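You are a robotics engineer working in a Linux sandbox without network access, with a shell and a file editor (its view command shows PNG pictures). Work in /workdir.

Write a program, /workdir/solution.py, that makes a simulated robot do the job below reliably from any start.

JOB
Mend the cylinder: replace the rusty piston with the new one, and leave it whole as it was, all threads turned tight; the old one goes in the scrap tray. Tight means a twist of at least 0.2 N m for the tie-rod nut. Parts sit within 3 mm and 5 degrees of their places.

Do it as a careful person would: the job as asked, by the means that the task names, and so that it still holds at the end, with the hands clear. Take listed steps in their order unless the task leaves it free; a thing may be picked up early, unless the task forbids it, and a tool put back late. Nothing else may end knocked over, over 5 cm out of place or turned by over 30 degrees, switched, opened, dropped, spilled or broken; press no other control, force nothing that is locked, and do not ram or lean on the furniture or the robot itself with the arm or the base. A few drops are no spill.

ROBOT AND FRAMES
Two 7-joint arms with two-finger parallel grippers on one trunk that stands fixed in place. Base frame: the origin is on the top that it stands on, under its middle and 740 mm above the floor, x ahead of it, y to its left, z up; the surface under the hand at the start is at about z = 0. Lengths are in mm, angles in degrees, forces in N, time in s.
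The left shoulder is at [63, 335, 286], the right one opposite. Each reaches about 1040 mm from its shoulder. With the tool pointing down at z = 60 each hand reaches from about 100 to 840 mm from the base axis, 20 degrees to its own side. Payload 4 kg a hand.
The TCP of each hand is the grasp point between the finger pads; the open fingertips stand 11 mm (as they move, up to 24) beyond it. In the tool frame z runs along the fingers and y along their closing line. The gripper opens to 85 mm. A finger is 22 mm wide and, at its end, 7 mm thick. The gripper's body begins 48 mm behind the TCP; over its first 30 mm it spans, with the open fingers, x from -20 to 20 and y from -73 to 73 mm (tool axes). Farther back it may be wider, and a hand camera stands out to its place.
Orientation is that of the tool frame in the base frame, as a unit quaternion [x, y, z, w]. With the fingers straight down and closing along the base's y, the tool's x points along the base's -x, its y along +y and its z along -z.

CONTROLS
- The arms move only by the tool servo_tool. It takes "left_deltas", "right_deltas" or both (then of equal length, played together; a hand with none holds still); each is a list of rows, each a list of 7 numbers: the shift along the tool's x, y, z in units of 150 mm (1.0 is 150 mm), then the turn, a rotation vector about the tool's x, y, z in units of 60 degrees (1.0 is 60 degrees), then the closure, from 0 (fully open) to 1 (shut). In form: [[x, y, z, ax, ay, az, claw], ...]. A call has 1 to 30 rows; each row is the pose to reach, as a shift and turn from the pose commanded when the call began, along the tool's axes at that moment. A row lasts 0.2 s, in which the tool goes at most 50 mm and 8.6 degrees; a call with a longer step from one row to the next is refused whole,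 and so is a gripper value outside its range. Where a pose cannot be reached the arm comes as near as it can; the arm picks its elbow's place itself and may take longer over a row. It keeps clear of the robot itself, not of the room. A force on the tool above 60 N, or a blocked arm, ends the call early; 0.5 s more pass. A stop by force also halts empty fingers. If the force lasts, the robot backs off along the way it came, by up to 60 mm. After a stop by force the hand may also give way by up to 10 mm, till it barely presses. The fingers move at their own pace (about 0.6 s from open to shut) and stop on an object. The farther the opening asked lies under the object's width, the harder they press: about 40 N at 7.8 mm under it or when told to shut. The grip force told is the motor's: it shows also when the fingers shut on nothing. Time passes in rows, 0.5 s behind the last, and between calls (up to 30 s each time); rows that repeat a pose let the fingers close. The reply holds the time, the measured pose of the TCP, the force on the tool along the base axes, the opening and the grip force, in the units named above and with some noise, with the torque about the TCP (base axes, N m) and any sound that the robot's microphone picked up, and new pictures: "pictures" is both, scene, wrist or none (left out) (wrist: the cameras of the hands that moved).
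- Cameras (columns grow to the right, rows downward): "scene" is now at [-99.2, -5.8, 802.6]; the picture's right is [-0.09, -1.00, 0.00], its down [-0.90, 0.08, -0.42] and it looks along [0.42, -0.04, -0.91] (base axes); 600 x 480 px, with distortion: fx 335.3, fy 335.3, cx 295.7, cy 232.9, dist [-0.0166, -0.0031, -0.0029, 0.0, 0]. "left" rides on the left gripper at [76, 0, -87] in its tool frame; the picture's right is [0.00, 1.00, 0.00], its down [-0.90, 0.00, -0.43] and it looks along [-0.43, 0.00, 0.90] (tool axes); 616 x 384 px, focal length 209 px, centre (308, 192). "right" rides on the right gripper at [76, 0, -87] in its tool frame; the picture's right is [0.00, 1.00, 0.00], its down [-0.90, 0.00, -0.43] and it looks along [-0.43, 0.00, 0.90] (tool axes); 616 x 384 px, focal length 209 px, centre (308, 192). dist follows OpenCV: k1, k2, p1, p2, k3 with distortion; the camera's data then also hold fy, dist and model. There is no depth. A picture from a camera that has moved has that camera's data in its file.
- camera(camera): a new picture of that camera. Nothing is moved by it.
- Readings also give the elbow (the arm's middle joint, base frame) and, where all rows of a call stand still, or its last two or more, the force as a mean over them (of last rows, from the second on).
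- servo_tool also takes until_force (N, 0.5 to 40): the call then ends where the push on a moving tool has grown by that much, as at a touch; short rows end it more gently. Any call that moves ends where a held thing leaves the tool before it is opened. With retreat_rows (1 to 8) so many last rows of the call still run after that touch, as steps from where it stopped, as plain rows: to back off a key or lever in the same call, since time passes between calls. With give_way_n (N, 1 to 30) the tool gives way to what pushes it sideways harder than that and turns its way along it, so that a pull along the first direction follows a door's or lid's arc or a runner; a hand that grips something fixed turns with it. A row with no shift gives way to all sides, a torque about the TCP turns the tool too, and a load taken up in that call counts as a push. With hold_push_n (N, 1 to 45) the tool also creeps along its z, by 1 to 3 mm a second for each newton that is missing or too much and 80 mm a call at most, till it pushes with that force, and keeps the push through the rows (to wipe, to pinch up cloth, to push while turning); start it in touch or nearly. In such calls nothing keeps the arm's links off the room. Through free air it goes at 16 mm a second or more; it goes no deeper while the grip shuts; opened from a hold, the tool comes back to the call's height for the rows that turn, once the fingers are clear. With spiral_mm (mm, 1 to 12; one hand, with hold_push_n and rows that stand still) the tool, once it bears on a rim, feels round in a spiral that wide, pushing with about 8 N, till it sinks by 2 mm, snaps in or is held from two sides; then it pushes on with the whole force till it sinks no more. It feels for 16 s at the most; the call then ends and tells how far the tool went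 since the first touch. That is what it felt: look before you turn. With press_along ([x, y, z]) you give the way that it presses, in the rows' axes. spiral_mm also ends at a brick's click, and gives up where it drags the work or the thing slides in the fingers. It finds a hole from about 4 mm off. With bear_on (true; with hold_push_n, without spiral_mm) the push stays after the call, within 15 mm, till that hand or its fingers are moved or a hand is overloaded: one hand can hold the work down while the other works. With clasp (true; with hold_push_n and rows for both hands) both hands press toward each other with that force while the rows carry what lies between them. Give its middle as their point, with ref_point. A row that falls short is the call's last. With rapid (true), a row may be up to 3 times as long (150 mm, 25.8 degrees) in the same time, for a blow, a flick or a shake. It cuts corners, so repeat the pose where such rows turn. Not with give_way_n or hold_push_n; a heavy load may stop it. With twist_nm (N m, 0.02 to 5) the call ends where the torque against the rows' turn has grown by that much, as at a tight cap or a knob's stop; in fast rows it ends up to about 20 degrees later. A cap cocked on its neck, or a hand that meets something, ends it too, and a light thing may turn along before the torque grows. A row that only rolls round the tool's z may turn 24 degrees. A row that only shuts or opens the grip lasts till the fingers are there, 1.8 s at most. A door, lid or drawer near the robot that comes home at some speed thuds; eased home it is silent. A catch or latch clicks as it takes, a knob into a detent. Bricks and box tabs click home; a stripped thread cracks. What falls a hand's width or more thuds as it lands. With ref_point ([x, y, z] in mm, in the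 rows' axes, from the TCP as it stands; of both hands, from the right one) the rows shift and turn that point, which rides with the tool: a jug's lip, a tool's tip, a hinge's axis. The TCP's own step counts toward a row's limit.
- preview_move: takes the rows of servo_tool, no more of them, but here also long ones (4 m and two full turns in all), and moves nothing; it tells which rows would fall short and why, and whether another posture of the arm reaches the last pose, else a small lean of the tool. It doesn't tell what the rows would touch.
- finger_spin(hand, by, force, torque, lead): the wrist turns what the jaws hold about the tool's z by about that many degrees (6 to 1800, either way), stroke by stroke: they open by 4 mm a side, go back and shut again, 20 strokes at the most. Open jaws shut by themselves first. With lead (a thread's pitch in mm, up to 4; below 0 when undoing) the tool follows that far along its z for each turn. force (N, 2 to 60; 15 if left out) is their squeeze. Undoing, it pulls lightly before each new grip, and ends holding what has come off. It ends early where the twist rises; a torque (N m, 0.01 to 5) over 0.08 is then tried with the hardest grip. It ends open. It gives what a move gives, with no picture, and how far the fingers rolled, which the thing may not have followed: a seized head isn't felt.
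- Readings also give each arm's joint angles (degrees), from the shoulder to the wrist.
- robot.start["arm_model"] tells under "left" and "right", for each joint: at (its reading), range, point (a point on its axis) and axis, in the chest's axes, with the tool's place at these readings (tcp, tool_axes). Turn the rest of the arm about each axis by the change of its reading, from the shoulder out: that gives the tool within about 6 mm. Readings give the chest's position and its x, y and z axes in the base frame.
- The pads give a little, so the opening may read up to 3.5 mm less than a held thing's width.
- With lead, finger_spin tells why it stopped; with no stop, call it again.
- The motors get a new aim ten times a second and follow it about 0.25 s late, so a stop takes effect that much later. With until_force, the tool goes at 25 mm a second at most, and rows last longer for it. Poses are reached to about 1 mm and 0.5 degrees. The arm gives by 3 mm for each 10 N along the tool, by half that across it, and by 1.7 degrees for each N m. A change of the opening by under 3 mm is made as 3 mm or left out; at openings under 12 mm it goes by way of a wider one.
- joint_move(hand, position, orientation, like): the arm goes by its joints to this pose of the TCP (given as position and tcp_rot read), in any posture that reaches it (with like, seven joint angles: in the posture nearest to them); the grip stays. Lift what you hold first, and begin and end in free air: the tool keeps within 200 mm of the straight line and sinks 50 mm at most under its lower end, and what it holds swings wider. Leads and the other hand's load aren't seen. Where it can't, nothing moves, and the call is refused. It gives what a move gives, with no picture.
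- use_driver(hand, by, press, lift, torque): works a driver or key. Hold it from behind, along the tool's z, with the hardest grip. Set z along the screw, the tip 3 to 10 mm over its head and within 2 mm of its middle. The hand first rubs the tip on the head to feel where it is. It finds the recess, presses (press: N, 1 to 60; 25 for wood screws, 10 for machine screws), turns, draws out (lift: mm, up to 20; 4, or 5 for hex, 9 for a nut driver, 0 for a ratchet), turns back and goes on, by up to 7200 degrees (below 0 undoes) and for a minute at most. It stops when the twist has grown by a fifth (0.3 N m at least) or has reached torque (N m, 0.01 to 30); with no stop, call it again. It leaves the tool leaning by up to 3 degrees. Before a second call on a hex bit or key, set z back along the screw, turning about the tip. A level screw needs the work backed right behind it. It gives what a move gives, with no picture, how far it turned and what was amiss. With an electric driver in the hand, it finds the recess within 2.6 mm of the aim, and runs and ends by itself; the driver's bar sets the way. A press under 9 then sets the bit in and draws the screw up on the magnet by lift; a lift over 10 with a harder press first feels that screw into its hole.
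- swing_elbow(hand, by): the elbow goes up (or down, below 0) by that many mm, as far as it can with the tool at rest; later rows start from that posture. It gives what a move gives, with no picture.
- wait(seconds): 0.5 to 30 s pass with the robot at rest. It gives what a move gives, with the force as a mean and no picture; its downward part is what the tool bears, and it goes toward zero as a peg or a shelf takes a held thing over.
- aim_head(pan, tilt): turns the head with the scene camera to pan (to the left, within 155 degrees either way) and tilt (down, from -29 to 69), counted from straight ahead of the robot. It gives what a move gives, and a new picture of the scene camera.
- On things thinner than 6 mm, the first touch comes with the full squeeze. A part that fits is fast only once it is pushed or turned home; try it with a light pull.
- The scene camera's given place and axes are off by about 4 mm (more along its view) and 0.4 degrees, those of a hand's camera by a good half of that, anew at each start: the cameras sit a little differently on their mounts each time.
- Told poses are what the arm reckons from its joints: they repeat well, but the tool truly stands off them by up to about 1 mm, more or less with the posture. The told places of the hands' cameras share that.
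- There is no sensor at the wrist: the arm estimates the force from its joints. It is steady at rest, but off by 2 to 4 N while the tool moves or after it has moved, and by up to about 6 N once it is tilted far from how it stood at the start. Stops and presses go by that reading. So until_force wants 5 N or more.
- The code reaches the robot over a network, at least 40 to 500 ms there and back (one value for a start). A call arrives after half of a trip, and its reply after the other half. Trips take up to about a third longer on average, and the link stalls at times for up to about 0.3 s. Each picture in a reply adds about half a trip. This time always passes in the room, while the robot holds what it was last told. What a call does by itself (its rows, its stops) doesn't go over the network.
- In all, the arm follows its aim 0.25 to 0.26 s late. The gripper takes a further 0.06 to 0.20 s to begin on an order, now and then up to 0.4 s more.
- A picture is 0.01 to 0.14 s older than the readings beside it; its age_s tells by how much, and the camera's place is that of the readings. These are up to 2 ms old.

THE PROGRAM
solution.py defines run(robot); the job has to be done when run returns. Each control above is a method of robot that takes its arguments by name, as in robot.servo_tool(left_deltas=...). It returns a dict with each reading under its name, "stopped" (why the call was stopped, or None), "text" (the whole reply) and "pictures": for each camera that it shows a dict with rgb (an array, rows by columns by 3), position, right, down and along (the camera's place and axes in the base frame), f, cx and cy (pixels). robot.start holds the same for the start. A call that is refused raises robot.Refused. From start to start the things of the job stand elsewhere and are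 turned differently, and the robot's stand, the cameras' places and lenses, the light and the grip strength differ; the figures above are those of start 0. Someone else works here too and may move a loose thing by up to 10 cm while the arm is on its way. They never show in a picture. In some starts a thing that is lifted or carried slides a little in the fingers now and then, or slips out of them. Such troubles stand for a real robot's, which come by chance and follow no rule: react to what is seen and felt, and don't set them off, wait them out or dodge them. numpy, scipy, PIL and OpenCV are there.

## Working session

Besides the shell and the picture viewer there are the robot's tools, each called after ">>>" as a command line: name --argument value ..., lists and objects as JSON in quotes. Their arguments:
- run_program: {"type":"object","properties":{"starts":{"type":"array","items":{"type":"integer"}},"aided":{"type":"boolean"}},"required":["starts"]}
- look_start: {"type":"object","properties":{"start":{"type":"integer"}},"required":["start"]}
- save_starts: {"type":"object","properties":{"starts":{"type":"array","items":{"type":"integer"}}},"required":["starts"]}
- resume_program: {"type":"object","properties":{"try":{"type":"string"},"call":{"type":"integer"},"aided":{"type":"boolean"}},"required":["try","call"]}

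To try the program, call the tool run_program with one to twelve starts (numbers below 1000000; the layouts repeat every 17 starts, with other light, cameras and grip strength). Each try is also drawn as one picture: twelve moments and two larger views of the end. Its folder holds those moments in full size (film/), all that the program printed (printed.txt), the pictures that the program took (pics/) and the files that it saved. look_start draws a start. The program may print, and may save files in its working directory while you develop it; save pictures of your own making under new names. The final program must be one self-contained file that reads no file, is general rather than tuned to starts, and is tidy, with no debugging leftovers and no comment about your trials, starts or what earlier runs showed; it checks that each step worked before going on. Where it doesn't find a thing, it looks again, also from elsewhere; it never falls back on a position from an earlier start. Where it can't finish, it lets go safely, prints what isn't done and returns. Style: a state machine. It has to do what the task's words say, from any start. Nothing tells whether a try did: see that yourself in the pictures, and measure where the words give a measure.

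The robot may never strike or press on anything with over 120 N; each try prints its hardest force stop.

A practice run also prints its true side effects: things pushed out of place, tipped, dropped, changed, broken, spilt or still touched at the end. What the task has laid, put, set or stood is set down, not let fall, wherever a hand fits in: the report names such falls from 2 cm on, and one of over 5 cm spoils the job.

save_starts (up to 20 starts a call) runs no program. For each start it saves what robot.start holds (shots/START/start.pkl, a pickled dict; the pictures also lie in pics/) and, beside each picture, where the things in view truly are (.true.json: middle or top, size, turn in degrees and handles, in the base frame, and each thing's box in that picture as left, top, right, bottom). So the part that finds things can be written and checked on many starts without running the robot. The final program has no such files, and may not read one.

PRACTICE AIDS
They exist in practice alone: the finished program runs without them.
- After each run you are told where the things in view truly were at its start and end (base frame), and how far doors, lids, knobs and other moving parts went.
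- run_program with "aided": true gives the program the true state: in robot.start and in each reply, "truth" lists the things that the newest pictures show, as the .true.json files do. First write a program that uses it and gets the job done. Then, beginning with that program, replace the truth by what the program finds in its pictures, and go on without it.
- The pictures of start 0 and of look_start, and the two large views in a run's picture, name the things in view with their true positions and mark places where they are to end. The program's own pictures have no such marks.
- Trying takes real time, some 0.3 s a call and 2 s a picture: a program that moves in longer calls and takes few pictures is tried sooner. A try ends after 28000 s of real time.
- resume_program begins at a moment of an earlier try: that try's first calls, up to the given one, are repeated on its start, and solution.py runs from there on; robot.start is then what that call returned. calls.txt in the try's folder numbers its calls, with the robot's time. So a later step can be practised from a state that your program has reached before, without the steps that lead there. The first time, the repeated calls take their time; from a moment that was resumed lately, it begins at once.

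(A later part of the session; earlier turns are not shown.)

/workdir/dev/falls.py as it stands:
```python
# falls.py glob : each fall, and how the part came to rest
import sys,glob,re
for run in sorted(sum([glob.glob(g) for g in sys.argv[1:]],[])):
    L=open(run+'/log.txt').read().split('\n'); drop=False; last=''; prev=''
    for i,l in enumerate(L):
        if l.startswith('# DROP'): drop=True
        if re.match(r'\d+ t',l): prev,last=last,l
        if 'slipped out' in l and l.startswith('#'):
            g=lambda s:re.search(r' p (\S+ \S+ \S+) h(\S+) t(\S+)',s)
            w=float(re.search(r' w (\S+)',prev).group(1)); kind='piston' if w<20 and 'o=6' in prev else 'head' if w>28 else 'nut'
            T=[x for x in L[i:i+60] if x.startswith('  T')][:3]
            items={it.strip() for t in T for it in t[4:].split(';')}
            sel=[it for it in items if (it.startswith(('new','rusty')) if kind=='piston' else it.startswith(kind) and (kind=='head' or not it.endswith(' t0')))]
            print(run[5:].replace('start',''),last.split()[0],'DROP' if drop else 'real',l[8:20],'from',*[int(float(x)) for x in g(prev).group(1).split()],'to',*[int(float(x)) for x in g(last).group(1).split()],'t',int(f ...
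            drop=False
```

```bash
cd /workdir; cat dev/src/z_dev.py dev/src/z_drop.py; cat dev/sm.sh dev/nt.sh; ls runs | tail -20
```

```text
# ---------------------------------------------------------------- development only
import json as _json, traceback as _tb
np.set_printoptions(precision=2, suppress=True, linewidth=250)
_log = open('log.txt', 'w', buffering=1)
_print = print


def note(*a):
    if not a: return
    _print('#', *[round(float(x), 2) if isinstance(x, float) else str(x).replace('\n', '') for x in a], file=_log)


def print(*a):
    note('PRINT', *a)
    _print(*a)


class _Proxy:
    def __init__(s, robot):
        s.r, s.start, s.Refused, s.n, s.hand, s.truth = robot, robot.start, robot.Refused, 0, 'left', open('truth.jsonl', 'w', buffering=1)

    def __getattr__(s, name):
        def call(**kw):
            s.n += 1
            s.hand = kw.get('hand') or next((k[:-7] for k in kw if k.endswith('_deltas')), s.hand)
            if kw.get('camera') in ('left', 'right'): s.hand = kw['camera']
            rows = kw.get(s.hand + '_deltas')
            args = ' '.join(f'{k}={v}' for k, v in kw.items() if not k.endswith('_deltas') and k not in ('position', 'orientation', 'like', 'hand'))
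            if rows: args += f' n={len(rows)} o={85 * (1 - rows[-1][6]):.0f}'
            try:
                r = getattr(s.r, name)(**kw)
            except s.Refused as e:
                _print(s.n, name, args, 'REFUSED', e, file=_log); raise
            h = s.hand
            extra = ' | '.join(l for l in r['text'].split('\n') if not l.startswith(('time_s', 'left_', 'right_', 'chest', 'head pan', h + ' joints allow', 'stopped')))
            if name == 'preview_move':
                _print(s.n, 'preview', h[0], args, ('SHORT ' + extra[:150]) if 'would fall short' in r['text'] else 'ok', file=_log)
            elif name == 'camera' or h + '_position' not in r:
                _print(s.n, name, args, file=_log)
            else:
                A = Rotation.from_quat(r[h + '_tcp_rot']).as_matrix()
                p = np.array(r[h + '_position']) + PINCH * A[:, 2]
                e = Rotation.from_matrix(A @ FLIP).as_euler('ZXY', degrees=True)
                _print(s.n, f"t{r['time_s']}", name[:5], h[0], args, 'p %.1f %.1f %.1f h%.1f t%.1f c%.1f' % (*p, e[0], -e[2], e[1]), 'F', *r[h + '_ft_force'], 'Mz', r[h + '_moment'][2],
                       'w', r[h + '_grip_width'], r[h + '_grip_force'], 'q', *[int(q) for q in r[h + '_joint angles']], (r['stopped'] or '')[:40], extra[:200], file=_log)
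            if r.get('pictures'):
                T = [t for t in r.get('truth', []) if any(k in t['name'] for k in ('nut', 'head', 'piston', 'tray'))]
                _print(_json.dumps(dict(n=s.n, cam=list(r['pictures']), truth=T)), file=s.truth)
                if T: _print('  T', '; '.join('%s %s y%s t%s' % (t['name'].replace('tie-rod ', '').replace('cylinder ', '').replace(' piston', ''), ','.join('%g' % x for x in t.get('centre', t.get('top'))), t.get('yaw'), t.get('tilt')) for t in T), file=_log)
            return r
        return call


_run, _look = run, Arm.look


def _logged_look(self):
    view = _look(self)
    _print(_json.dumps(dict(n=self.robot.n, pose=self.pose.values.tolist(), width=self.width, mount=list(self.mount), position=list(view.picture['position']))), file=self.robot.truth)
    return view


Arm.look = _logged_look


def run(robot):
    try:
        _run(_Proxy(robot))
    except Exception:
        note(_tb.format_exc().replace('\n', ' || '))
        _print(_tb.format_exc()[-600:])


def _yaws(job):
    r = job.robot.camera(camera=job.arm.name)
    out = []
    for nut in job.nuts:
        T = [t for t in r.get('truth', []) if 'nut' in t['name'] and span(t['centre'], nut.rod) < 5]
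        out.append(T[0].get('yaw') if T else None)
    return out


_inspect, _fit_nut = Job.inspect, Job.fit_nut


def _fit_nut_logged(self):
    _fit_nut(self)
    if min(n.tightened for n in self.nuts) >= 1 and len({n.tightened for n in self.nuts}) == 1 and 'truth' in self.robot.start:
        self.look_from(self.centre, TRAVEL + 20)
        note('yaws', *_yaws(self))


def _inspect_checked(self):
    if 'truth' in self.robot.start and not getattr(self, 'spun', False):
        self.spun = True
        arm = self.arm
        for nut in self.nuts:
            if nut.tilt == 0:
                self.lower_round(nut, nut.grasp((nut.high + nut.low) / 2, 0), NUT.width + 9)
                r = self.robot.finger_spin(hand=arm.name, by=60, force=40, torque=.25)
                arm.read(r); arm.aim, arm.opening = arm.pose, NUT.width + 9
                arm.grip(NUT.width + 9)
                arm.slide(TRAVEL)
        self.look_from(self.centre, TRAVEL + 20)
        note('spun', *_yaws(self))
    _inspect(self)


Job.inspect, Job.fit_nut = _inspect_checked, _fit_nut_logged


# ---- deliberate drops, to practise the recovery
_play = Arm.play
_state = {}


def _dropping_play(self, steps, **options):
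    if not _state:
        _state.update(rng=np.random.default_rng(int(self.robot.start['pictures']['left']['rgb'].sum())), left=dict(QUOTA))
    rng, kind = _state['rng'], self.load and ('piston' if self.load < 20 else 'nut' if self.load < 28 else 'head')
    moving = kind and span(steps[0][0].point, steps[-1][0].point) > 30
    if kind and not options and _state['left'][kind] > 0 and rng.random() < (CHANCE[kind] if moving else CHANCE[kind] / 3):
        _state['left'][kind] -= 1
        k = int(rng.integers(0, len(steps)))
        note('DROP', kind)
        hold = steps[-1][1]
        steps = [(p, o if i < k else self.load + 15) for i, (p, o) in enumerate(steps[:k + 4])]
        steps += steps[-1:] * 2 + [(steps[-1][0], hold)] * 4
    return _play(self, steps, **options)


Arm.play = _dropping_play

_next = Job.next_state


def _next_state(self):
    state = _next(self)
    if _state and not any(_state['left'].values()) and state not in (State.SEARCH, State.RETRIEVE) and not any(p.fell for p in self.parts):
        return State.DONE
    return state


Job.next_state = _next_state
MOST_FAILURES = 6
#!/bin/bash
# sm.sh batch : the notes of each run
for r in /workdir/runs/$1_*; do echo "== $(basename $r) L$(( ${r##*start} % 17 ))"; grep '^#' $r/log.txt | sed -E 's/^# //; s/STATE (REMOVE_|FIT_)?//; s/calibrated \[[^]]*\] \[[^]]*\] [^ ]* /cal /; s/PRINT [A-Z_]*:/!!/; s/(\.[0-9])[0-9]+/\1/g; s/np.float64//g; s/  */ /g; s/\[ /[/g; s/\[\[/[/; s/\]\]/]/; s/SURVEY|MEASURE//' | tr '\n' ' ' | cut -c1-${W:-900}; echo; done
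#!/bin/bash
# nt.sh run [from to] : notes with call numbers
awk -v a=${2:-0} -v b=${3:-99999} '/^[0-9]/{n=$1} /^#/&&n>=a&&n<=b{print n,$0}' $1/log.txt | sed -E 's/ # / /; s/(\.[0-9]{2})[0-9]+/\1/g; s/np.float64//g; s/array//g; s/<Place\.([A-Z]*): [0-9]>/\1/g; s/  */ /g; s/\[ /[/g; s/\. / /g; s/\.\]/]/g; s/\.,/,/g' | cut -c1-${W:-200}
025_start175
025_start176
025_start177
025_start181
026_start178
026_start179
026_start180
026_start182
026_start183
026_start184
026_start185
026_start186
027_start187
027_start188
027_start189
027_start190
027_start191
027_start192
027_start193
027_start200
```

```bash
cd /workdir; cp -r dev/src dev/src_bak3; ls runs/027_start187; cat runs/027_start187/printed.txt | head -30; W=160 dev/nt.sh runs/027_start187 | grep -v tint | tail -50; python3 dev/falls.py 'runs/027_start187'
```

```text
calls.txt
film
film.png
log.txt
pics
printed.txt
solution.py
truth.jsonl
remove_head: the part has slipped out of the fingers
scrap_piston: the part has slipped out of the fingers
retrieve: the arm falls short
recover: the part has slipped out of the fingers
scrap_piston: the part has slipped out of the fingers
fit_head: the part has slipped out of the fingers
retrieve: the fingers met something on the way to the head
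retrieve: the fingers met something on the way to the head
retrieve: the fingers met something on the way to the head
retrieve: the fingers met something on the way to the head
retrieve: the fingers met something on the way to the head
Not done: SEARCH
536 astray 0.36 [466.05 -68.74 1.6 ] ((24.87), 21.06)
536 STATE RETRIEVE
541 righting 24.87 0.0 [471.35 -66.7 30.18 -188.94 -32 0 ] [386.8 8.41 31.5 -44.54 -32 0 ]
545 PRINT retrieve: the fingers met something on the way to the head
547 STATE SEARCH
556 examine [466.05 -68.74] 3 []
556 astray 0.36 [409.67 -97.48 3.67] ((25.01), 26.54)
565 examine [409.67 -97.48] 3 []
565 astray 0.33 [424.02 -94.91 0 ] ((27.30), 129.29)
572 changes (0.27, ([416, -93])) (0.26, ([446, -147])) (0.18, ([467, -99])) (0.15, ([464, -36])) (0.11, ([485, -3])) (0.1, ([230, 27])) (0.1, ([119, 162])) (0.1
581 examine [464 -36] 3 []
581 astray 0.32 [417.3 -79.6 0 ] ((27.07), -76.73)
590 examine [417.3 -79.6] 3 []
590 astray 0.35 [414.33 -94.51 0.12] ((0.26), -130.80)
590 STATE RETRIEVE
592 righting 0.0 0.0 [414.33 -94.51 31.62 49.2 22 0 ] [386.8 8.41 31.5 -4.54 22 0 ]
594 PRINT retrieve: the fingers met something on the way to the head
596 STATE SEARCH
606 examine [414.33 -94.51] 3 []
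606 astray 0.36 [449.47 -142.39 0.62] ((26.53), -178.09)
615 examine [449.47 -142.39] 3 []
615 astray 0.4 [447.64 -140.19 0.29] ((23.76), -162.48)
615 STATE RETRIEVE
617 righting 23.77 23.77 [442.45 -141.83 29.12 -162.49 -22 0 ] [386.8 8.41 31.5 75.46 1.77 0 ]
621 PRINT retrieve: the fingers met something on the way to the head
623 STATE SEARCH
632 examine [447.64 -140.19] 3 []
632 astray 0.33 [455.99 -146.53 0 ] ((23.45), 172.88)
641 examine [455.99 -146.53] 3 []
641 astray 0.33 [456.21 -146.09 0.12] ((23.61), 171.11)
648 changes (0.27, ([419, -93])) (0.23, ([446, -144])) (0.16, ([470, -99])) (0.15, ([467, -36])) (0.11, ([485, 0])) (0.1, ([236, 27])) (0.1, ([119, 162])) (0.09
658 examine [461 -75] 3 []
658 astray 0.33 [455.14 -102.09 0.3 ] ((24.99), 33.39)
658 STATE RETRIEVE
664 righting 24.99 0.0 [459.9 -98.95 28.85 -176.6 -22 0 ] [386.8 8.41 31.5 -44.54 -22 0 ]
668 PRINT retrieve: the fingers met something on the way to the head
670 STATE SEARCH
679 examine [455.14 -102.09] 3 []
679 astray 0.29 [450.13 -143.53 0 ] ((23.81), 169.85)
688 examine [450.13 -143.53] 3 []
688 astray 0.32 [454.49 -149.91 0.22] ((25.02), 131.18)
695 changes (0.28, ([419, -93])) (0.23, ([446, -144])) (0.16, ([470, -99])) (0.15, ([464, -36])) (0.11, ([485, -3])) (0.1, ([137, 129])) (0.1, ([251, 36])) (0.0
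705 examine [464 -75] 3 []
705 astray 0.27 [414.28 -93.14 0 ] ((24.98), 3.59)
714 examine [414.28 -93.14] 3 []
714 astray 0.33 [420.17 -78.77 3.09] ((24.93), -75.53)
714 STATE RETRIEVE
716 righting 24.94 24.94 [421.59 -84.28 31.66 -75.53 22 0 ] [386.8 8.41 31.5 -4.54 46.94 0 ]
718 PRINT retrieve: the fingers met something on the way to the head
724 PRINT Not done: SEARCH
027_187 221 DROP remove_head: from 387 8 179 to 387 8 75 t 0 | head 381,9,18 y-85.0 t0
027_187 242 DROP scrap_piston from 254 -110 215 to 221 123 213 t 0 | new 184,-280,50 y142.0 t0 rusty 291,-19,22 y151.0 t107
027_187 283 DROP recover: the from 62 -189 214 to 207 -243 215 t 12 | new 185,-281,50 y141.0 t0 rusty 227,-211,22 y-131.0 t107
027_187 367 DROP scrap_piston from 364 -224 214 to 291 3 214 t 0 | new 185,-281,50 y141.0 t0 rusty 428,-70,22 y-76.0 t107
027_187 509 DROP fit_head: th from 387 9 179 to 254 -112 179 t 0 | head 463,-100,18 y-64.0 t180
```

```bash
cd /workdir; cat dev/lc.sh dev/lg.sh dev/falls.py dev/offline.py dev/mock.py dev/pic.py; ls runs | wc -l; df -h /workdir | tail -1; nproc
```

```text
#!/bin/bash
# lc.sh run from to : compact log
W=400 /workdir/dev/lg.sh $1 $2 $3 $4 | sed -E 's/ c-?[0-9.]* F/ F/; s/ Mz [-0-9.]*//; s/np.float64//g; s/array//g; s/ t[0-9.]+ ([lr])/ \1/; s/  +/ /g' | grep -vE "^[0-9]+ preview.* ok|tint|^[0-9]+ cam|STATE|^ T " | cut -c1-${W:-150}
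#!/bin/bash
# lg.sh run from to [q] : log lines of calls from..to
awk -v a=$2 -v b=$3 '/^[0-9]/{n=$1} n>=a&&n<=b' $1/log.txt | sed -E 's/servo ([lr]) /\1/; s/stopped in row ([0-9]+) \((left|right) hand\): the (torque|force).*/STOP\1 \3/; s/until_force/uf/; s/twist_nm/tw/; s/; scrap tray.*//; s/ t0;/;/g; s/\.0\b//g; s/camera camera=/cam /' | if [ -z "$4" ]; then sed -E 's/ q( -?[0-9]+){7}//'; else cat; fi | cut -c1-${W:-230}
# falls.py glob : each fall, and how the part came to rest
import sys,glob,re
for run in sorted(sum([glob.glob(g) for g in sys.argv[1:]],[])):
    L=open(run+'/log.txt').read().split('\n'); drop=False; last=''; prev=''
    for i,l in enumerate(L):
        if l.startswith('# DROP'): drop=True
        if re.match(r'\d+ t',l): prev,last=last,l
        if 'slipped out' in l and l.startswith('#'):
            g=lambda s:re.search(r' p (\S+ \S+ \S+) h(\S+) t(\S+)',s)
            w=float(re.search(r' w (\S+)',prev).group(1)); kind='piston' if w<20 and 'o=6' in prev else 'head' if w>28 else 'nut'
            T=[x for x in L[i:i+60] if x.startswith('  T')][:3]
            items={it.strip() for t in T for it in t[4:].split(';')}
            sel=[it for it in items if (it.startswith(('new','rusty')) if kind=='piston' else it.startswith(kind) and (kind=='head' or not it.endswith(' t0')))]
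            print(run[5:].replace('start',''),last.split()[0],'DROP' if drop else 'real',l[8:20],'from',*[int(float(x)) for x in g(prev).group(1).split()],'to',*[int(float(x)) for x in g(last).group(1).split()],'t',int(float(g(last).group(3))),'|',' '.join(sorted(sel)))
            drop=False
import sys, pickle, time; sys.path.insert(0,'/workdir/dev')
from data import *
src=''.join(open('/workdir/dev/src/'+f).read() for f in ('a_head.py','b_see.py','b_lie.py','c_arm.py','d_job.py'))
import types
S=types.ModuleType('S'); sys.modules['S']=S; S.note=lambda *a:None; exec(compile(src,'sol','exec'),S.__dict__)
np.set_printoptions(precision=2, suppress=True, linewidth=200)
import cv2
def views(run):
    """call number -> (View, truth, file)"""
    f=[p for p in pics(run) if not os.path.basename(p).startswith('000')]
    L=[json.loads(l) for l in open(run+'/truth.jsonl')]
    cams=[l for l in L if 'cam' in l]; poses={l['n']:l for l in L if 'pose' in l}
    assert len(f)==len(cams),(len(f),len(cams))
    out={}
    for p,c in zip(f,cams):
        out[c['n']]=(p,c['truth'],poses.get(c['n']))
    return out
def view(entry):
    p,T,q=entry
    if q is None: return S.View(load(p))
    v=np.array(q['pose']); d=load(p); d['position']=q.get('position',d['position']); return S.View(d,np.array(q['mount']),S.Pose(v[:3],*v[3:]),q['width'])
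def tr(entry,name): return [t for t in entry[1] if name in t['name']]
exec(open('/workdir/dev/offline.py').read())
class Mock:
    class Refused(Exception): pass
    def __init__(s): s.start=pickle.load(open('/workdir/shots/100/start.pkl','rb')); s.n=0
    def preview_move(s,**k): s.n+=1; return dict(text='ok')
def mockjob(run,main=None):
    V=views(run); k=[k for k in sorted(V) if 'scene' in V[k][0]][0]
    T=V[k][1]; j=S.Job(Mock()); j.scene=view(V[k])
    g=lambda n:[np.array(t.get('centre',t.get('top')),float) for t in T if n in t['name']]
    j.centre=np.mean(g('nut'),0)[:2]; j.turn=0.; j.port=180.
    j.tray=S.tray_outline(j.scene)
    j.nuts=[S.Nut('nut',S.NUT,S.Place.CYLINDER,xy,S.NUT.seat,rod=xy) for xy in S.corners(j.centre,0)]
    j.head=S.Part('head',S.HEAD,S.Place.CYLINDER,j.centre,S.HEAD.seat,180. if j.centre[0]>180 else 0.)
    j.port=j.head.port
    j.old=S.Part('rusty piston',S.PISTON,S.Place.CYLINDER,j.centre,S.PISTON.seat)
    j.new=S.Part('new piston',S.PISTON,S.Place.BENCH,g('new')[0][:2],0.) if g('new') else None
    return j
def mocked(run):
    j=mockjob(run); V=views(run); ks=sorted(V)
    j.overviews=[view(V[k]) for k in ks[:4]]
    if j.new is None:
        j.new=S.Part('new piston',S.PISTON,S.Place.BENCH,S.piston_guesses(j.overviews[:3])[0],0.)
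    j.arm=j.main=j.arms[int('right' in V[ks[3]][0])]
    j.surveys=[S.Survey(v,j.centre,j.columns(),j.tray) for v in j.overviews]
    return j
# pic.py run call... : the pictures of those log calls side by side in /tmp/a.png
import sys; exec(open('/workdir/dev/offline.py').read())
V=views(sys.argv[1]); ims=[]
for k in sys.argv[2:]:
    im=cv2.imread(V[int(k)][0]); im=cv2.resize(im,(616,384)); cv2.putText(im,k,(5,20),0,.7,(0,255,0),2); ims.append(im)
while len(ims)%2: ims.append(0*ims[0])
cv2.imwrite('/tmp/a.png',np.vstack([np.hstack(ims[i:i+2]) for i in range(0,len(ims),2)]))
102
/dev/vda        252G  3.6G   78G   5% /
2
```

```bash
cd /workdir; W=170 dev/lc.sh runs/027_start187 360 470 | grep -v changes | head -70
```

```text
361 l n=1 o=36 p 365.2 -224.5 125.5 h-101.2 t-0 F 1.5 -2.2 2.5 w 36 0.1 
362 l n=1 o=36 p 364.2 -224.4 125.1 h-101.3 t0 F 1.6 -1.2 1.6 w 36 0.1 
363 luf=9 n=12 o=36 p 364.2 -224.6 67.1 h-101.2 t-0.1 F 1.5 -3.2 2 w 35.7 0 
364 l n=2 o=6 p 364 -224.7 66.9 h-101.2 t-0 F 0.8 -3.3 1.3 w 15.7 46.7 
365 luf=20 n=3 o=6 p 363.7 -224.4 81.9 h-101.3 t0 F 2.4 -2.1 -3 w 15.7 46.2 
366 l n=7 o=6 p 364.1 -224.8 214.7 h-101.3 t-0.1 F 2.1 -1.7 -4.7 w 15.7 46.4 
# DROP piston
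367 l n=13 o=6 p 291.9 3.9 214.2 h-94.9 t0.2 F 0.2 -2.6 0.3 w 5.9 0.1 heard: thud
# PRINT scrap_piston: the part has slipped out of the fingers
368 l n=2 o=15 p 291.9 3.9 214.1 h-94.9 t0.2 F 0.2 -2.6 0.3 w 15 0 
369 l n=1 o=15 p 291.9 3.9 214.1 h-94.9 t0.2 F 0.3 -2.6 0.2 w 15 0 
371 l n=10 o=66 p 291.6 3.9 170.2 h-154.5 t0.3 F 1.3 -3.2 0.2 w 66.1 0.1 
374 l n=16 o=66 p 292.6 3.2 170.2 h-54.7 t-0.1 F 2.8 -1.4 -0.6 w 66.1 0 
377 l n=16 o=66 p 291.2 4.4 169.8 h45.4 t-0 F 1.4 -3 0.5 w 66.1 0 
# examine [291.94 3.86] 3 []
# astray 0.2 [249.61 60.35 0.17] ((113.5380864406031), 7.245926180882453)
380 l n=25 o=85 p 278.9 539.5 390.7 h-0 t0.5 F 2.8 -1.5 0.9 w 85 0 
381 t893.2 joint l p 279.3 539.4 390.5 h-0 t0.3 F 3.2 -1.5 1.4 w 85 0 
386 l n=30 o=66 p 406.7 -102.7 171.1 h-151.4 t0.1 F 2.1 -2.3 2.4 w 66.5 0 
387 l n=2 o=66 p 406.6 -102.2 171.5 h-151.3 t0.1 F 1.4 -1.8 1.5 w 66.5 0.1 
390 l n=12 o=66 p 407.6 -102.2 170.4 h-81.2 t0.1 F 1.5 -0.2 0.1 w 66.5 0.1 
393 l n=15 o=66 p 406.9 -102.5 169.7 h8.9 t22.2 F 1.9 0.3 0.6 w 66.5 0 
# examine [ 407. -102.] 3 []
# astray 0.66 [429.32 -70.66 0. ] ((105.9950358448945), -5.30009944847189)
396 l n=10 o=66 p 430 -70.2 170.5 h-47.5 t22.4 F 1.5 -4 1 w 66.5 0.1 
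399 l n=16 o=66 p 428.4 -71 169.4 h52.8 t32.1 F 3.6 -1.6 0.3 w 66.5 0 
402 l n=30 o=66 p 380.5 -81.6 170 h-152.2 t0.1 F 1.4 -1.9 1.2 w 66.5 0 
# examine [429.32 -70.66] 3 []
# astray 0.71 [429.28 -70.55 0. ] ((106.41707167972321), -3.6822177121291872)
405 l n=30 o=85 p 298.7 530.7 386.2 h-5.7 t0.1 F 2.5 -1.3 0.9 w 85 0 
406 l n=1 o=85 p 278.9 540.3 389.7 h0 t0.1 F 1 -1.3 -0.7 w 85 0 
407 t941.4 joint l p 279.1 540 389.5 h-0.1 t-0 F 1.2 -1.4 -0.7 w 85 0.1 
# righting 106.42 0 [ 429.28 -70.55 21.91 -183.68 0. 0. ] [ 350.8 -243.59 67. -103.12 0. 0. ]
410 l n=30 o=33 p 421.6 -60.9 196.4 h176.6 t0 F 1.8 -1.9 2.7 w 33.2 0 
411 l n=4 o=33 p 429.9 -70.3 125.4 h176.6 t0 F 1.5 -1.5 2.9 w 33.2 0.2 
412 l n=1 o=33 p 430.1 -70.3 125.9 h176.6 t-0.1 F 1.6 -1.5 2.8 w 33.2 0.1 
413 l n=1 o=33 p 430.3 -70.2 124.7 h176.1 t-0.1 F 1.2 -1.3 -0.1 w 32.9 0.1 
414 l n=1 o=33 p 428.9 -70.3 124.8 h176.1 t-0.1 F 1.7 -1.4 1 w 32.9 0 
415 luf=9 n=21 o=33 p 429.2 -71.1 22.3 h176 t-0.1 F 2 -1.1 0.8 w 33.2 0.1 
416 l n=2 o=6 p 429.4 -71 22.5 h176 t0 F 2 -0.9 0.8 w 15.7 43.1 
417 luf=20 n=13 o=6 p 429.7 -70.6 81.8 h176.1 t0.1 F 0 -0.7 -3.8 w 15.7 43.4 
418 l n=7 o=6 p 429.1 -70 215.6 h176.1 t0.1 F 0.8 -1.3 -2.6 w 15.7 44 
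419 l n=11 o=6 p 351.6 -244 214.1 h-103.1 t-0.1 F 2.2 -3.4 -2.8 w 15.7 43.2 
420 l n=6 o=6 p 352.4 -244.2 111.4 h-102.9 t0.1 F 2.2 -3.3 -1.4 w 15.7 42.9 
421 luf=9 n=7 o=6 p 352 -244.1 80.9 h-102.9 t0.1 F 1.6 -1.7 -1.6 w 15.7 43.2 
422 luf=7 n=30 o=6 p 352.1 -244.2 22.3 h-102.9 t0.1 F 1.7 -2.3 0.1 w 15.7 43.7 
423 luf=7 n=11 o=6 p 352 -243.8 22.3 h-102.9 t0.1 F 2 -1.8 -0.9 w 15.7 43.1 STOP4 force
424 l n=2 o=26 p 352.4 -244.6 22.4 h-102.9 t0.1 F 1.8 -0.8 1 w 25.9 0.1 
425 l n=6 o=26 p 352.4 -245 125 h-103.1 t0.2 F 0.6 -0.6 0 w 25.9 0 
427 l n=13 o=66 p 352.4 -244.1 170 h-162.8 t0.2 F 1.2 -2.4 1.4 w 66.1 0 
430 l n=16 o=66 p 352.6 -244.6 169.8 h-63.1 t0.1 F 1.2 -1.8 -0.5 w 66.1 0 
433 l n=16 o=66 p 351.7 -244.6 170 h36.6 t-0.1 F 0.7 -0.8 1.8 w 66.1 0.1 
# examine [ 352.42 -244.62] 3 []
# astray 0.76 [ 350.62 -245.17 0.01] ((106.38428384032292), 75.34897755664888)
# righting 106.38 94 [ 350.62 -245.17 21.93 75.35 -32. 0. ] [ 362.8 -231.59 67. -101.67 62. 0. ]
437 l n=10 o=33 p 350.5 -244.9 125.5 h75.7 t-31.7 F 1.4 -2.7 -1 w 32.9 0.1 
438 luf=9 n=21 o=33 p 350.9 -244.9 21.9 h75.7 t-31.7 F 2.3 -2.7 0.9 w 32.9 0.1 
439 l n=2 o=6 p 350.6 -244.8 21.9 h75.7 t-31.6 F 1.2 -2.3 1.4 w 15.7 45.2 
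440 luf=20 n=13 o=6 p 350.8 -244.4 82.1 h75.8 t-31.8 F 0.9 -4.4 -3.2 w 15.7 44.8 
441 l n=7 o=6 p 351 -245.3 214.9 h75.7 t-31.7 F 2.3 -3 -3.9 w 15.7 45.5 
442 l n=27 o=6 p 363.1 -231.1 215.3 h-101.6 t62.2 F 0.3 -2.2 -2.4 w 15.7 45.7 
443 l n=6 o=6 p 362.4 -232.2 112.2 h-101.6 t62.3 F 1.7 -3.6 -1.6 w 15.7 45.2 
444 luf=9 n=7 o=6 p 363.2 -232.7 81.5 h-101.7 t62.1 F 1.3 -2.4 -2.8 w 15.7 45 
445 luf=7 n=30 o=6 p 363.5 -232.2 55.4 h-101.7 t62.1 F 0.3 -2.5 -1 w 15.7 44.9 STOP17 force
446 l n=2 o=26 p 363.5 -232.1 55.4 h-101.6 t62.1 F 0.5 -2.6 1.4 w 25.9 0.1 
447 l n=4 o=26 p 363.5 -231.8 124.8 h-101.6 t62.1 F 1.9 -4 -1.3 w 25.9 0.1 
449 l n=14 o=66 p 363.4 -232.5 169.9 h-121.8 t0.1 F 0.8 -2.3 -0.3 w 66.1 0 
452 l n=11 o=66 p 363.5 -232.1 170.1 h-61.5 t-0.1 F 3.3 -2.8 -0.6 w 66.1 0.1 
455 l n=16 o=66 p 363.4 -231.6 170.1 h38.2 t11.9 F 0 -3 0.9 w 66.1 0 
# examine [ 363.51 -232.06] 3 [(([ 366.25, -224.01]), 0, 0, <Place.BENCH: 2>), (([ 366.75, -223.63]), 0, 0, <Place.BENCH: 2>), (([ 365.59, -223.54]), 0, 0, <Place.BENCH: 
```

```bash
cd /workdir; W=170 dev/lc.sh runs/027_start187 456 500 | grep -v changes | head -50; W=170 dev/lc.sh runs/027_start187 278 290
```

```text
# examine [ 363.51 -232.06] 3 [(([ 366.25, -224.01]), 0, 0, <Place.BENCH: 2>), (([ 366.75, -223.63]), 0, 0, <Place.BENCH: 2>), (([ 365.59, -223.54]), 0, 0, <Place.BENCH: 
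459 l n=16 o=36 p 366.1 -224.4 189.7 h-60.8 t0.2 F 0.9 -1.9 0.4 w 36 0 
461 l n=2 o=36 p 367.1 -223.1 130.4 h-61.3 t0 F 2.8 -0.7 -0.7 w 36 0.1 
463 l n=1 o=36 p 365.9 -224 125.3 h-60.8 t-0 F 1.1 -1.8 0.4 w 36 0 
464 luf=9 n=12 o=36 p 366 -224.1 66.9 h-60.8 t-0 F 0.4 -1.8 1 w 36 0.1 
465 l n=2 o=6 p 366 -224 67 h-60.8 t-0 F 0.1 -1.9 1.3 w 16.1 46.2 
466 luf=20 n=3 o=6 p 366.6 -224.1 81.6 h-60.7 t-0 F 1.9 -1.6 -3.4 w 16.1 46.4 
467 l n=7 o=6 p 365.4 -224.4 214.6 h-60.9 t-0 F -0.1 -1.6 -3.6 w 16.1 46.8 
468 l n=12 o=6 p 210.8 150.4 216.2 h-129.9 t-0.1 F 1.9 -1.5 -0.4 w 16.1 46.2 
# tray depth 66.38
470 l n=1 o=6 p 210.9 149.3 215.3 h-129.9 t0 F 1.3 -0.2 -1.2 w 16.1 46.5 
471 l n=5 o=6 p 210.4 149.8 116.3 h-129.9 t0 F 1.8 -1.5 -2.8 w 16.1 46.7 
472 luf=9 n=7 o=6 p 211 150.1 85.6 h-129.9 t0 F 0.4 -2 -1.4 w 16.1 46.3 
473 luf=7 n=30 o=6 p 211.1 149.8 71 h-129.9 t0 F 2.5 -2 -0.7 w 16.1 46.1 STOP9 force
474 l n=2 o=26 p 211.1 149.8 71 h-129.9 t0 F 2.5 -1.9 2.4 w 25.9 0 
475 l n=3 o=26 p 210.4 150.1 129.2 h-129.9 t-0 F 2.7 -1.5 -0.3 w 25.9 0.1 
478 l n=20 o=36 p 176.9 -277 189.7 h-39.4 t-0.2 F 2 -1.5 0.8 w 36 0.1 
480 l n=2 o=36 p 186.3 -282.2 130.3 h-39 t0.3 F 1.7 -0.7 1.2 w 36 0 
482 l n=1 o=36 p 185.1 -282.6 125.1 h-39 t-0.1 F 1 0.1 0.6 w 36 0.1 
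483 luf=9 n=12 o=36 p 185 -282.1 66.4 h-39 t-0.1 F 0.3 -1.9 1 w 36 0 
484 l n=2 o=6 p 185.1 -282.1 66.5 h-39 t-0.1 F 1.3 -1.6 0.6 w 16.1 44.6 
485 luf=20 n=3 o=6 p 184.9 -282.3 81.8 h-39 t-0.1 F 2.2 -1 -1.4 w 16.1 44.7 
486 l n=7 o=6 p 184.8 -282.2 215.2 h-39.2 t-0.1 F 2.3 -1.1 -2.9 w 16.1 44.5 
487 l n=6 o=6 p 254.5 -111.1 216.2 h-66 t-0 F -0.6 -1.4 -2.1 w 16.1 44.7 
# hold [[-0.65 0.14]]
489 l n=2 o=6 p 254.5 -111.6 176 h-65.9 t-0.1 F 2.1 -2 -2 w 16.1 44.4 
490 l n=1 o=6 p 254.7 -111.7 176.4 h-65.9 t-0.1 F 2 -2 -1.9 w 16.1 44.6 
491 luf=7 n=30 o=6 p 254.5 -111.5 116.7 h-65.9 t-0.1 F 0.8 -1.7 -3.1 w 16.1 44.9 
492 luf=7 n=13 o=6 p 254.4 -111.1 96.9 h-65.8 t-0.1 F 1 -1.4 -1.2 w 16.1 45 STOP13 force
493 l n=2 o=26 p 254.4 -111.2 96.9 h-65.9 t-0.1 F 1.4 -1.1 1.1 w 25.9 0.2 
494 l n=3 o=26 p 255.7 -111.1 155.1 h-65.8 t-0.1 F 1 -2.7 -2 w 25.9 0 
497 l n=11 o=52 p 388.2 7.4 124.8 h-84.7 t-0 F 3.5 -1.7 -0.5 w 52.1 0 
499 l n=2 o=52 p 388.2 8.9 66.5 h-84.2 t0 F 2.5 -1.3 2.2 w 52.1 0.1 
278 luf=20 n=12 o=6 p 292.3 -20 82.9 h-32.7 t12 F 2.4 -2.7 -5.1 w 16.1 41.4 
279 l n=7 o=6 p 291.7 -20.7 215.4 h-32.7 t12.1 F 2.1 -3.9 -1.4 w 16.1 40.9 
280 l n=15 o=6 p 61.7 -190 214 h65.8 t12.6 F 0.4 -1.9 -2.6 w 16.1 41.1 left hand out of reach, approached as far as the arm can: row 15 (row 15: the arm would meet the ot
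# PRINT retrieve: the arm falls short
281 l n=1 o=6 p 62.4 -189.6 214.9 h65.8 t12.2 F -0.9 -2.9 -3.8 w 16.1 41.1 
# DROP piston
283 l n=17 o=6 p 207.3 -243.5 215.1 h-15 t12.5 F 1.1 -1.8 0 w 5.9 0.1 heard: thud
# PRINT recover: the part has slipped out of the fingers
284 l n=2 o=15 p 207.3 -243.6 215.1 h-15 t12.5 F 1.1 -1.8 0.1 w 14.7 0 
285 l n=1 o=15 p 207.3 -243.5 215.1 h-15 t12.5 F 1.1 -1.8 0 w 14.7 0.1 
287 l n=24 o=66 p 208.2 -243.8 169.9 h-175.4 t-0.2 F 1.6 -2.2 -0.4 w 66.5 0.1 
290 l n=16 o=66 p 206.8 -243 170.7 h-75.6 t-0.2 F 0.9 0 -0.8 w 66.5 0 
```

```bash
cd /workdir; for b in 023 024 025 026 027; do for r in runs/${b}_*; do echo -n "$(basename $r | sed 's/_start/_/') $(stat -c %y $r/solution.py | cut -c12-16)-$(stat -c %y $r/log.txt | cut -c12-16) $(tail -1 $r/calls.txt | cut -c1-20); "; done; echo; done; python3 dev/falls.py 'runs/01[5-9]_*' 'runs/02*' | grep real | cut -c1-170; python3 dev/pic.py runs/027_start187 699 702 705 714 2>&1 | tail -1; grep -n "camera" runs/027_start187/log.txt | tail -8
```

```text
023_85 02:15-03:04 2232 4300.6 s joint_; 023_87 02:15-02:40 1132 2674.4 s joint_; 023_88 02:15-02:42 1194 2558.5 s joint_; 023_91 02:15-02:19 219 407.1 s joint_mo; 
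024_85 03:10-03:27 695 1483.2 s joint_m; 024_88 03:10-03:25 590 1349.9 s joint_m; 024_89 03:10-03:24 586 1368.4 s servo_t; 024_90 03:11-03:21 550 1097.9 s joint_m; 024_91 03:10-03:14 184 379.2 s joint_mo; 024_92 03:11-03:16 241 603.6 s joint_mo; 
025_170 03:33-03:44 605 1484.5 s joint_m; 025_171 03:33-03:59 1651 3493.6 s joint_; 025_172 03:33-03:53 955 2498.5 s joint_m; 025_173 03:33-03:47 732 1798.1 s joint_m; 025_174 03:33-03:44 617 1450.5 s joint_m; 025_175 03:33-03:45 615 1515.8 s joint_m; 025_176 03:33-03:44 610 1469.3 s joint_m; 025_177 03:33-04:04 1452 3364.9 s joint_; 025_181 03:33-03:45 616 1570.2 s joint_m; 
026_178 04:09-04:15 402 829.3 s joint_mo; 026_179 04:09-04:19 597 1443.5 s joint_m; 026_180 04:09-04:14 298 664.5 s joint_mo; 026_182 04:09-04:14 343 745.6 s joint_mo; 026_183 04:09-04:14 264 630.8 s joint_mo; 026_184 04:09-04:14 333 731.4 s joint_mo; 026_185 04:09-04:21 711 1633.9 s joint_m; 026_186 04:09-04:15 319 846.4 s joint_mo; 
027_187 04:25-04:39 724 1489.5 s joint_m; 027_188 04:25-04:35 375 940.7 s joint_mo; 027_189 04:25-04:35 402 1037.2 s joint_m; 027_190 04:25-04:41 798 1675.7 s joint_m; 027_191 04:25-04:31 286 680.9 s joint_mo; 027_192 04:25-04:39 648 1497.2 s joint_m; 027_193 04:25-04:35 478 1043.3 s joint_m; 027_200 04:25-04:35 471 1120.2 s servo_t; 
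019_71 67 real REMOVE_NUT:  from 285 70 169 to 316 136 168 t 0 | nut 351,112,12 y-72.0 t90
019_76 282 real FIT_HEAD: th from 361 -4 48 to 361 -4 51 t 0 | head 357,-9,18 y-48.0 t0
023_85 695 real recover: the from 221 -77 117 to 225 -79 172 t -30 | nut 473,-58,12 y-117.0 t90
023_88 1188 real recover: the from 224 72 118 to 224 72 169 t -31 | 
025_171 352 real retrieve: th from 344 -305 84 to 345 -306 177 t 11 | new 358,-297,50 y-165.0 t0 rusty 250,102,54 y-72.0 t0
025_171 601 real retrieve: th from 350 -304 216 to 351 -305 138 t 12 | new 349,-303,50 y100.0 t0 rusty 250,102,54 y-72.0 t0
025_171 973 real retrieve: th from 348 -305 85 to 348 -306 159 t 12 | new 348,-302,50 y-169.0 t0 rusty 250,102,54 y-72.0 t0
025_171 1182 real retrieve: th from 350 -305 85 to 349 -305 167 t 12 | new 346,-306,50 y108.0 t0 rusty 250,102,54 y-72.0 t0
025_172 375 real fit_piston:  from 172 392 81 to 171 392 158 t -21 | new 169,391,50 y17.0 t0 rusty 185,-91,54 y72.0 t0
025_173 413 real _fit_nut_log from 145 124 35 to 144 124 130 t 0 | nut 177,71,14 y166.0 t180
025_173 494 real retrieve: th from 372 111 36 to 371 111 102 t -31 | nut 380,102,11 y-103.0 t74
025_177 155 real remove_nut:  from 224 -79 169 to 399 -110 168 t 0 | nut 411,-19,12 y163.0 t90
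025_177 776 real retrieve: th from 135 101 171 to 14 117 171 t 58 | nut 37,114,11 y145.0 t74
025_177 963 real _fit_nut_log from 373 -183 169 to 321 -112 169 t 0 | nut 367,-10,11 y144.0 t74
026_185 215 real remove_head: from 216 -203 179 to 216 -202 76 t 0 | head 199,-180,18 y-142.0 t0
027_188 113 real remove_nut:  from 223 -192 169 to 182 -42 169 t 0 | nut 119,75,14 y105.0 t180
027_188 246 real retrieve: th from 113 288 19 to 116 287 24 t -32 | head 247,-161,92 y-90.0 t0
959:694 camera camera=left
961:695 camera camera=right
967:699 camera camera=left
971:702 camera camera=left
975:705 camera camera=left
981:708 camera camera=left
985:711 camera camera=left
989:714 camera camera=left
```

```bash
cd /workdir; python3 dev/pic.py runs/027_start187 699 702 705 714; grep -A1 -E "^(699|702|705|714) " runs/027_start187/log.txt | grep " T " | cut -c1-200 | head -2
```

```text
  T new 254,-110,80 y114.0 t0; head 467,-99,18 y-65.0 t180; nut 147,-16,14 y149.0 t0; nut 122,-150,14 y142.0 t0; nut 386,-148,14 y121.0 t0; nut 122,-76,14 y-176.0 t0; rusty 212,151,54 y46.0 t0; scrap 
  T new 254,-110,80 y114.0 t0; head 467,-99,18 y-65.0 t180; nut 147,-16,14 y149.0 t0; nut 122,-150,14 y142.0 t0; nut 386,-148,14 y121.0 t0; nut 122,-76,14 y-176.0 t0; rusty 212,151,54 y46.0 t0; scrap 
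```

View /tmp/a.png

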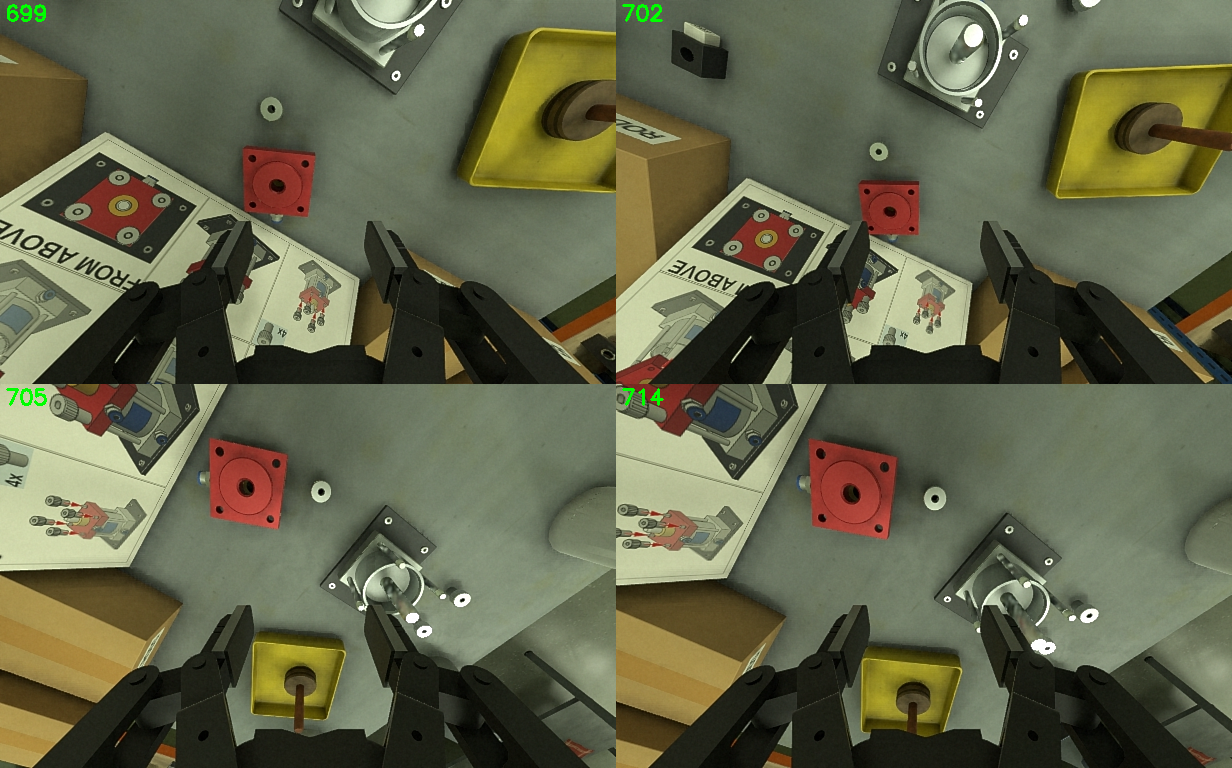

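```bash
cd /workdir; W=150 dev/nt.sh runs/027_start188 100 400 | grep -v tint | cut -c1-170; W=140 dev/lc.sh runs/027_start188 125 160
```

```text
113 PRINT remove_nut: the part has slipped out of the fingers
115 STATE SEARCH
124 examine [182.83 -42.55] 3 []
124 astray 0.22 [164.95 11.59 0.08] ((71.36), 50.89)
130 changes (0.24, ([125, 69])) (0.18, ([122, 72])) (0.22, ([125, 75]))
140 examine [125 69] 3 []
140 astray 0.74 [118.72 74.98 1.87] ((177.91), 133.40)
140 STATE RETRIEVE
149 righting 180.0 94.0 [118.72 74.98 26.87 -16.59 -32 0 ] [110.45 235.05 21 97.98 62 0 ]
156 DROP piston
157 PRINT retrieve: the part has slipped out of the fingers
159 STATE SEARCH
168 examine [123.32 108.47] 3 []
168 astray 0.69 [118.46 79.81 0.87] ((177.23), 102.68)
168 STATE RETRIEVE
174 righting 180.0 94.0 [118.46 79.81 25.87 -17.31 -32 0 ] [110.45 235.05 21 97.98 62 0 ]
180 DROP piston
181 PRINT retrieve: the part has slipped out of the fingers
183 STATE SEARCH
196 examine [109.69 235.36] 3 [(([113.51, 278.89]), 0.0, 0.0, BENCH)]
196 astray 0.37 [116.01 297.28 0.43] ((77.45), -95.86)
206 examine [116.01 297.28] 3 []
206 astray 0.41 [114.05 295.07 0 ] ((75.17), -93.15)
206 STATE RETRIEVE
210 PRINT retrieve: neither hand gets at the nut
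212 STATE SEARCH
222 examine [114.05 295.07] 3 []
222 astray 0.35 [113.62 295.81 0.83] ((75.92), -95.26)
232 examine [113.62 295.81] 3 []
232 astray 0.37 [114.46 295.52 2.5 ] ((77.48), -95.32)
232 STATE RETRIEVE
238 righting 77.48 0.0 [113.74 287.74 19.5 -35.33 -32 0 ] [182.45 -40.95 21 27.04 -32 0 ]
246 PRINT retrieve: the part has slipped out of the fingers
249 STATE SEARCH
258 examine [114.46 295.52] 3 []
258 astray 0.26 [102.99 346.88 3.98] ((73.97), 66.04)
265 changes (0.15, ([65, -507])) (0.13, ([242, -564])) (0.09, ([119, 291])) (0.08, ([107, 393])) (0.18, ([101, 288]))
275 examine [119 291] 3 []
275 astray 0.27 [107.23 302.58 0.1 ] ((84.53), -117.15)
284 examine [107.23 302.58] 3 []
284 astray 0.13 [102.63 316.12 4 ] ((89.96), -61.43)
292 examine [65 -507] 1 []
304 examine [107 393] 3 []
304 astray 0.2 [116.74 355.8 0 ] ((74.00), -153.11)
313 examine [237.08 -62.47] 3 []
313 astray 0.24 [218.17 -99.09 0 ] ((90.29), 86.71)
323 examine [160.48 -126.74] 3 []
323 astray 0.22 [217.45 -98.57 0 ] ((179.58), 90.91)
332 examine [331.05 -96.67] 3 []
332 astray 0.26 [296.57 -104.39 0.05] ((0.65), 33.01)
342 examine [254.45 -160.95] 3 []
342 astray 0.28 [209.75 -106.35 15.91] ((13.13), -51.00)
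351 examine [177.84 -225.22] 3 []
351 astray 0.23 [215.35 -192.35 13.57] ((1.65), 155.30)
360 examine [348.42 -195.15] 3 []
360 astray 0.19 [326.98 -232.38 0.49] ((73.98), 152.45)
369 examine [271.81 -259.43] 3 []
369 astray 0.23 [217.64 -223.57 0 ] ((90.16), -88.12)
369 PRINT search: the nut is not to be found
375 PRINT Not done: SEARCH
126 l n=28 o=85 p 278.9 540 390.7 h0.2 t-0.1 F 1 -3.1 1.4 w 85.1 0.1 
127 t344.8 joint l p 278.9 540 390.6 h0.2 t-0 F 0.4 -0.1 0.8 w 85.1 0.1 
# changes (0.24, ([125., 69.])) (0.18, ([122., 72.])) (0.22, ([125., 75.]))
132 l n=30 o=66 p 124.2 70.3 168.8 h-176 t-0 F -1.8 -1.5 0.9 w 66.3 0 
133 l n=1 o=66 p 124.6 70 133.4 h-176 t-0 F 0.3 1.2 1.2 w 66.3 0 
136 l n=19 o=66 p 124.4 68.4 135 h-76.4 t0.2 F -2.4 1.3 2.1 w 66.3 0.1 
139 l n=18 o=66 p 124.7 70 135.2 h24.2 t0.1 F -0.3 0.4 1.9 w 66.3 0 
# examine [125. 69.] 3 []
# astray 0.74 [118.72 74.98 1.87] ((177.9182448576616), 133.40639509476824)
142 preview l n=8 o=45 SHORT left hand would fall short: row 4, 5, 6, 7, 8 (row 4: joint 4 at its end (1 is at the shoulder); short by 13 mm
143 preview l n=9 o=45 SHORT left hand would fall short: row 4, 5, 6, 7, 8, 9 (row 4: joint 4 at its end (1 is at the shoulder); short by 12
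144 preview l n=8 o=45 SHORT left hand would fall short: row 4, 5, 6, 7, 8 (row 4: joint 4 at its end (1 is at the shoulder); short by 18 mm
145 preview l n=9 o=45 SHORT left hand would fall short: row 4, 5, 6, 7, 8, 9 (row 4: joint 4 at its end (1 is at the shoulder); short by 17
146 preview l n=9 o=45 SHORT left hand would fall short: row 4, 5, 6, 7, 8, 9 (row 4: joint 4 at its end (1 is at the shoulder); short by 19
147 preview l n=9 o=45 SHORT left hand would fall short: row 4, 5, 6, 7, 8, 9 (row 4: joint 4 at its end (1 is at the shoulder); short by 19
148 preview l n=9 o=45 SHORT left hand would fall short: row 4, 5, 6, 7, 8, 9 (row 4: joint 4 at its end (1 is at the shoulder); short by 26
# righting 180 94 [118.72 74.98 26.87 -16.59 -32. 0. ] [110.45 235.05 21. 97.98 62. 0. ]
150 l n=14 o=42 p 119.1 74.5 54.2 h-16.6 t-32.4 F -1.2 -1.4 1.6 w 42.2 0 
151 l n=1 o=42 p 119.6 74.5 54.5 h-16.6 t-31.7 F -1.7 -0.2 1.1 w 42.2 0 
152 l n=1 o=42 p 118.5 74.7 55.7 h-16.6 t-31.7 F -0.9 -1.1 1.2 w 42.2 0 
153 luf=9 n=6 o=42 p 118.5 75.1 27 h-16.6 t-31.7 F -0.5 -0.6 1.4 w 42.2 0.1 
154 l n=2 o=0 p 119.1 74.6 27.4 h-16.5 t-32.1 F -3.6 -2.2 2 w 15.5 39.7 
155 luf=20 n=3 o=0 p 118.8 74.9 38.7 h-16.5 t-32.1 F -0.5 -1.2 -0.8 w 15.5 39.7 
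156 l n=7 o=0 p 118.8 74.8 169.7 h-16.5 t-31.8 F -1.2 -0.9 -1.1 w 15.5 39.7 
# DROP piston
157 l n=10 o=0 p 123.3 108.5 168.9 h6.5 t-13.4 F 0.4 -0.4 1.7 w 0 32.1 heard: thud
# PRINT retrieve: the part has slipped out of the fingers
158 l n=2 o=9 p 123.3 108.5 168.9 h6.5 t-13.4 F 0.2 -0.7 1.8 w 9.9 0.1 
159 l n=1 o=9 p 123.3 108.5 168.9 h6.5 t-13.4 F 0.3 -0.6 1.9 w 9.9 0 
```

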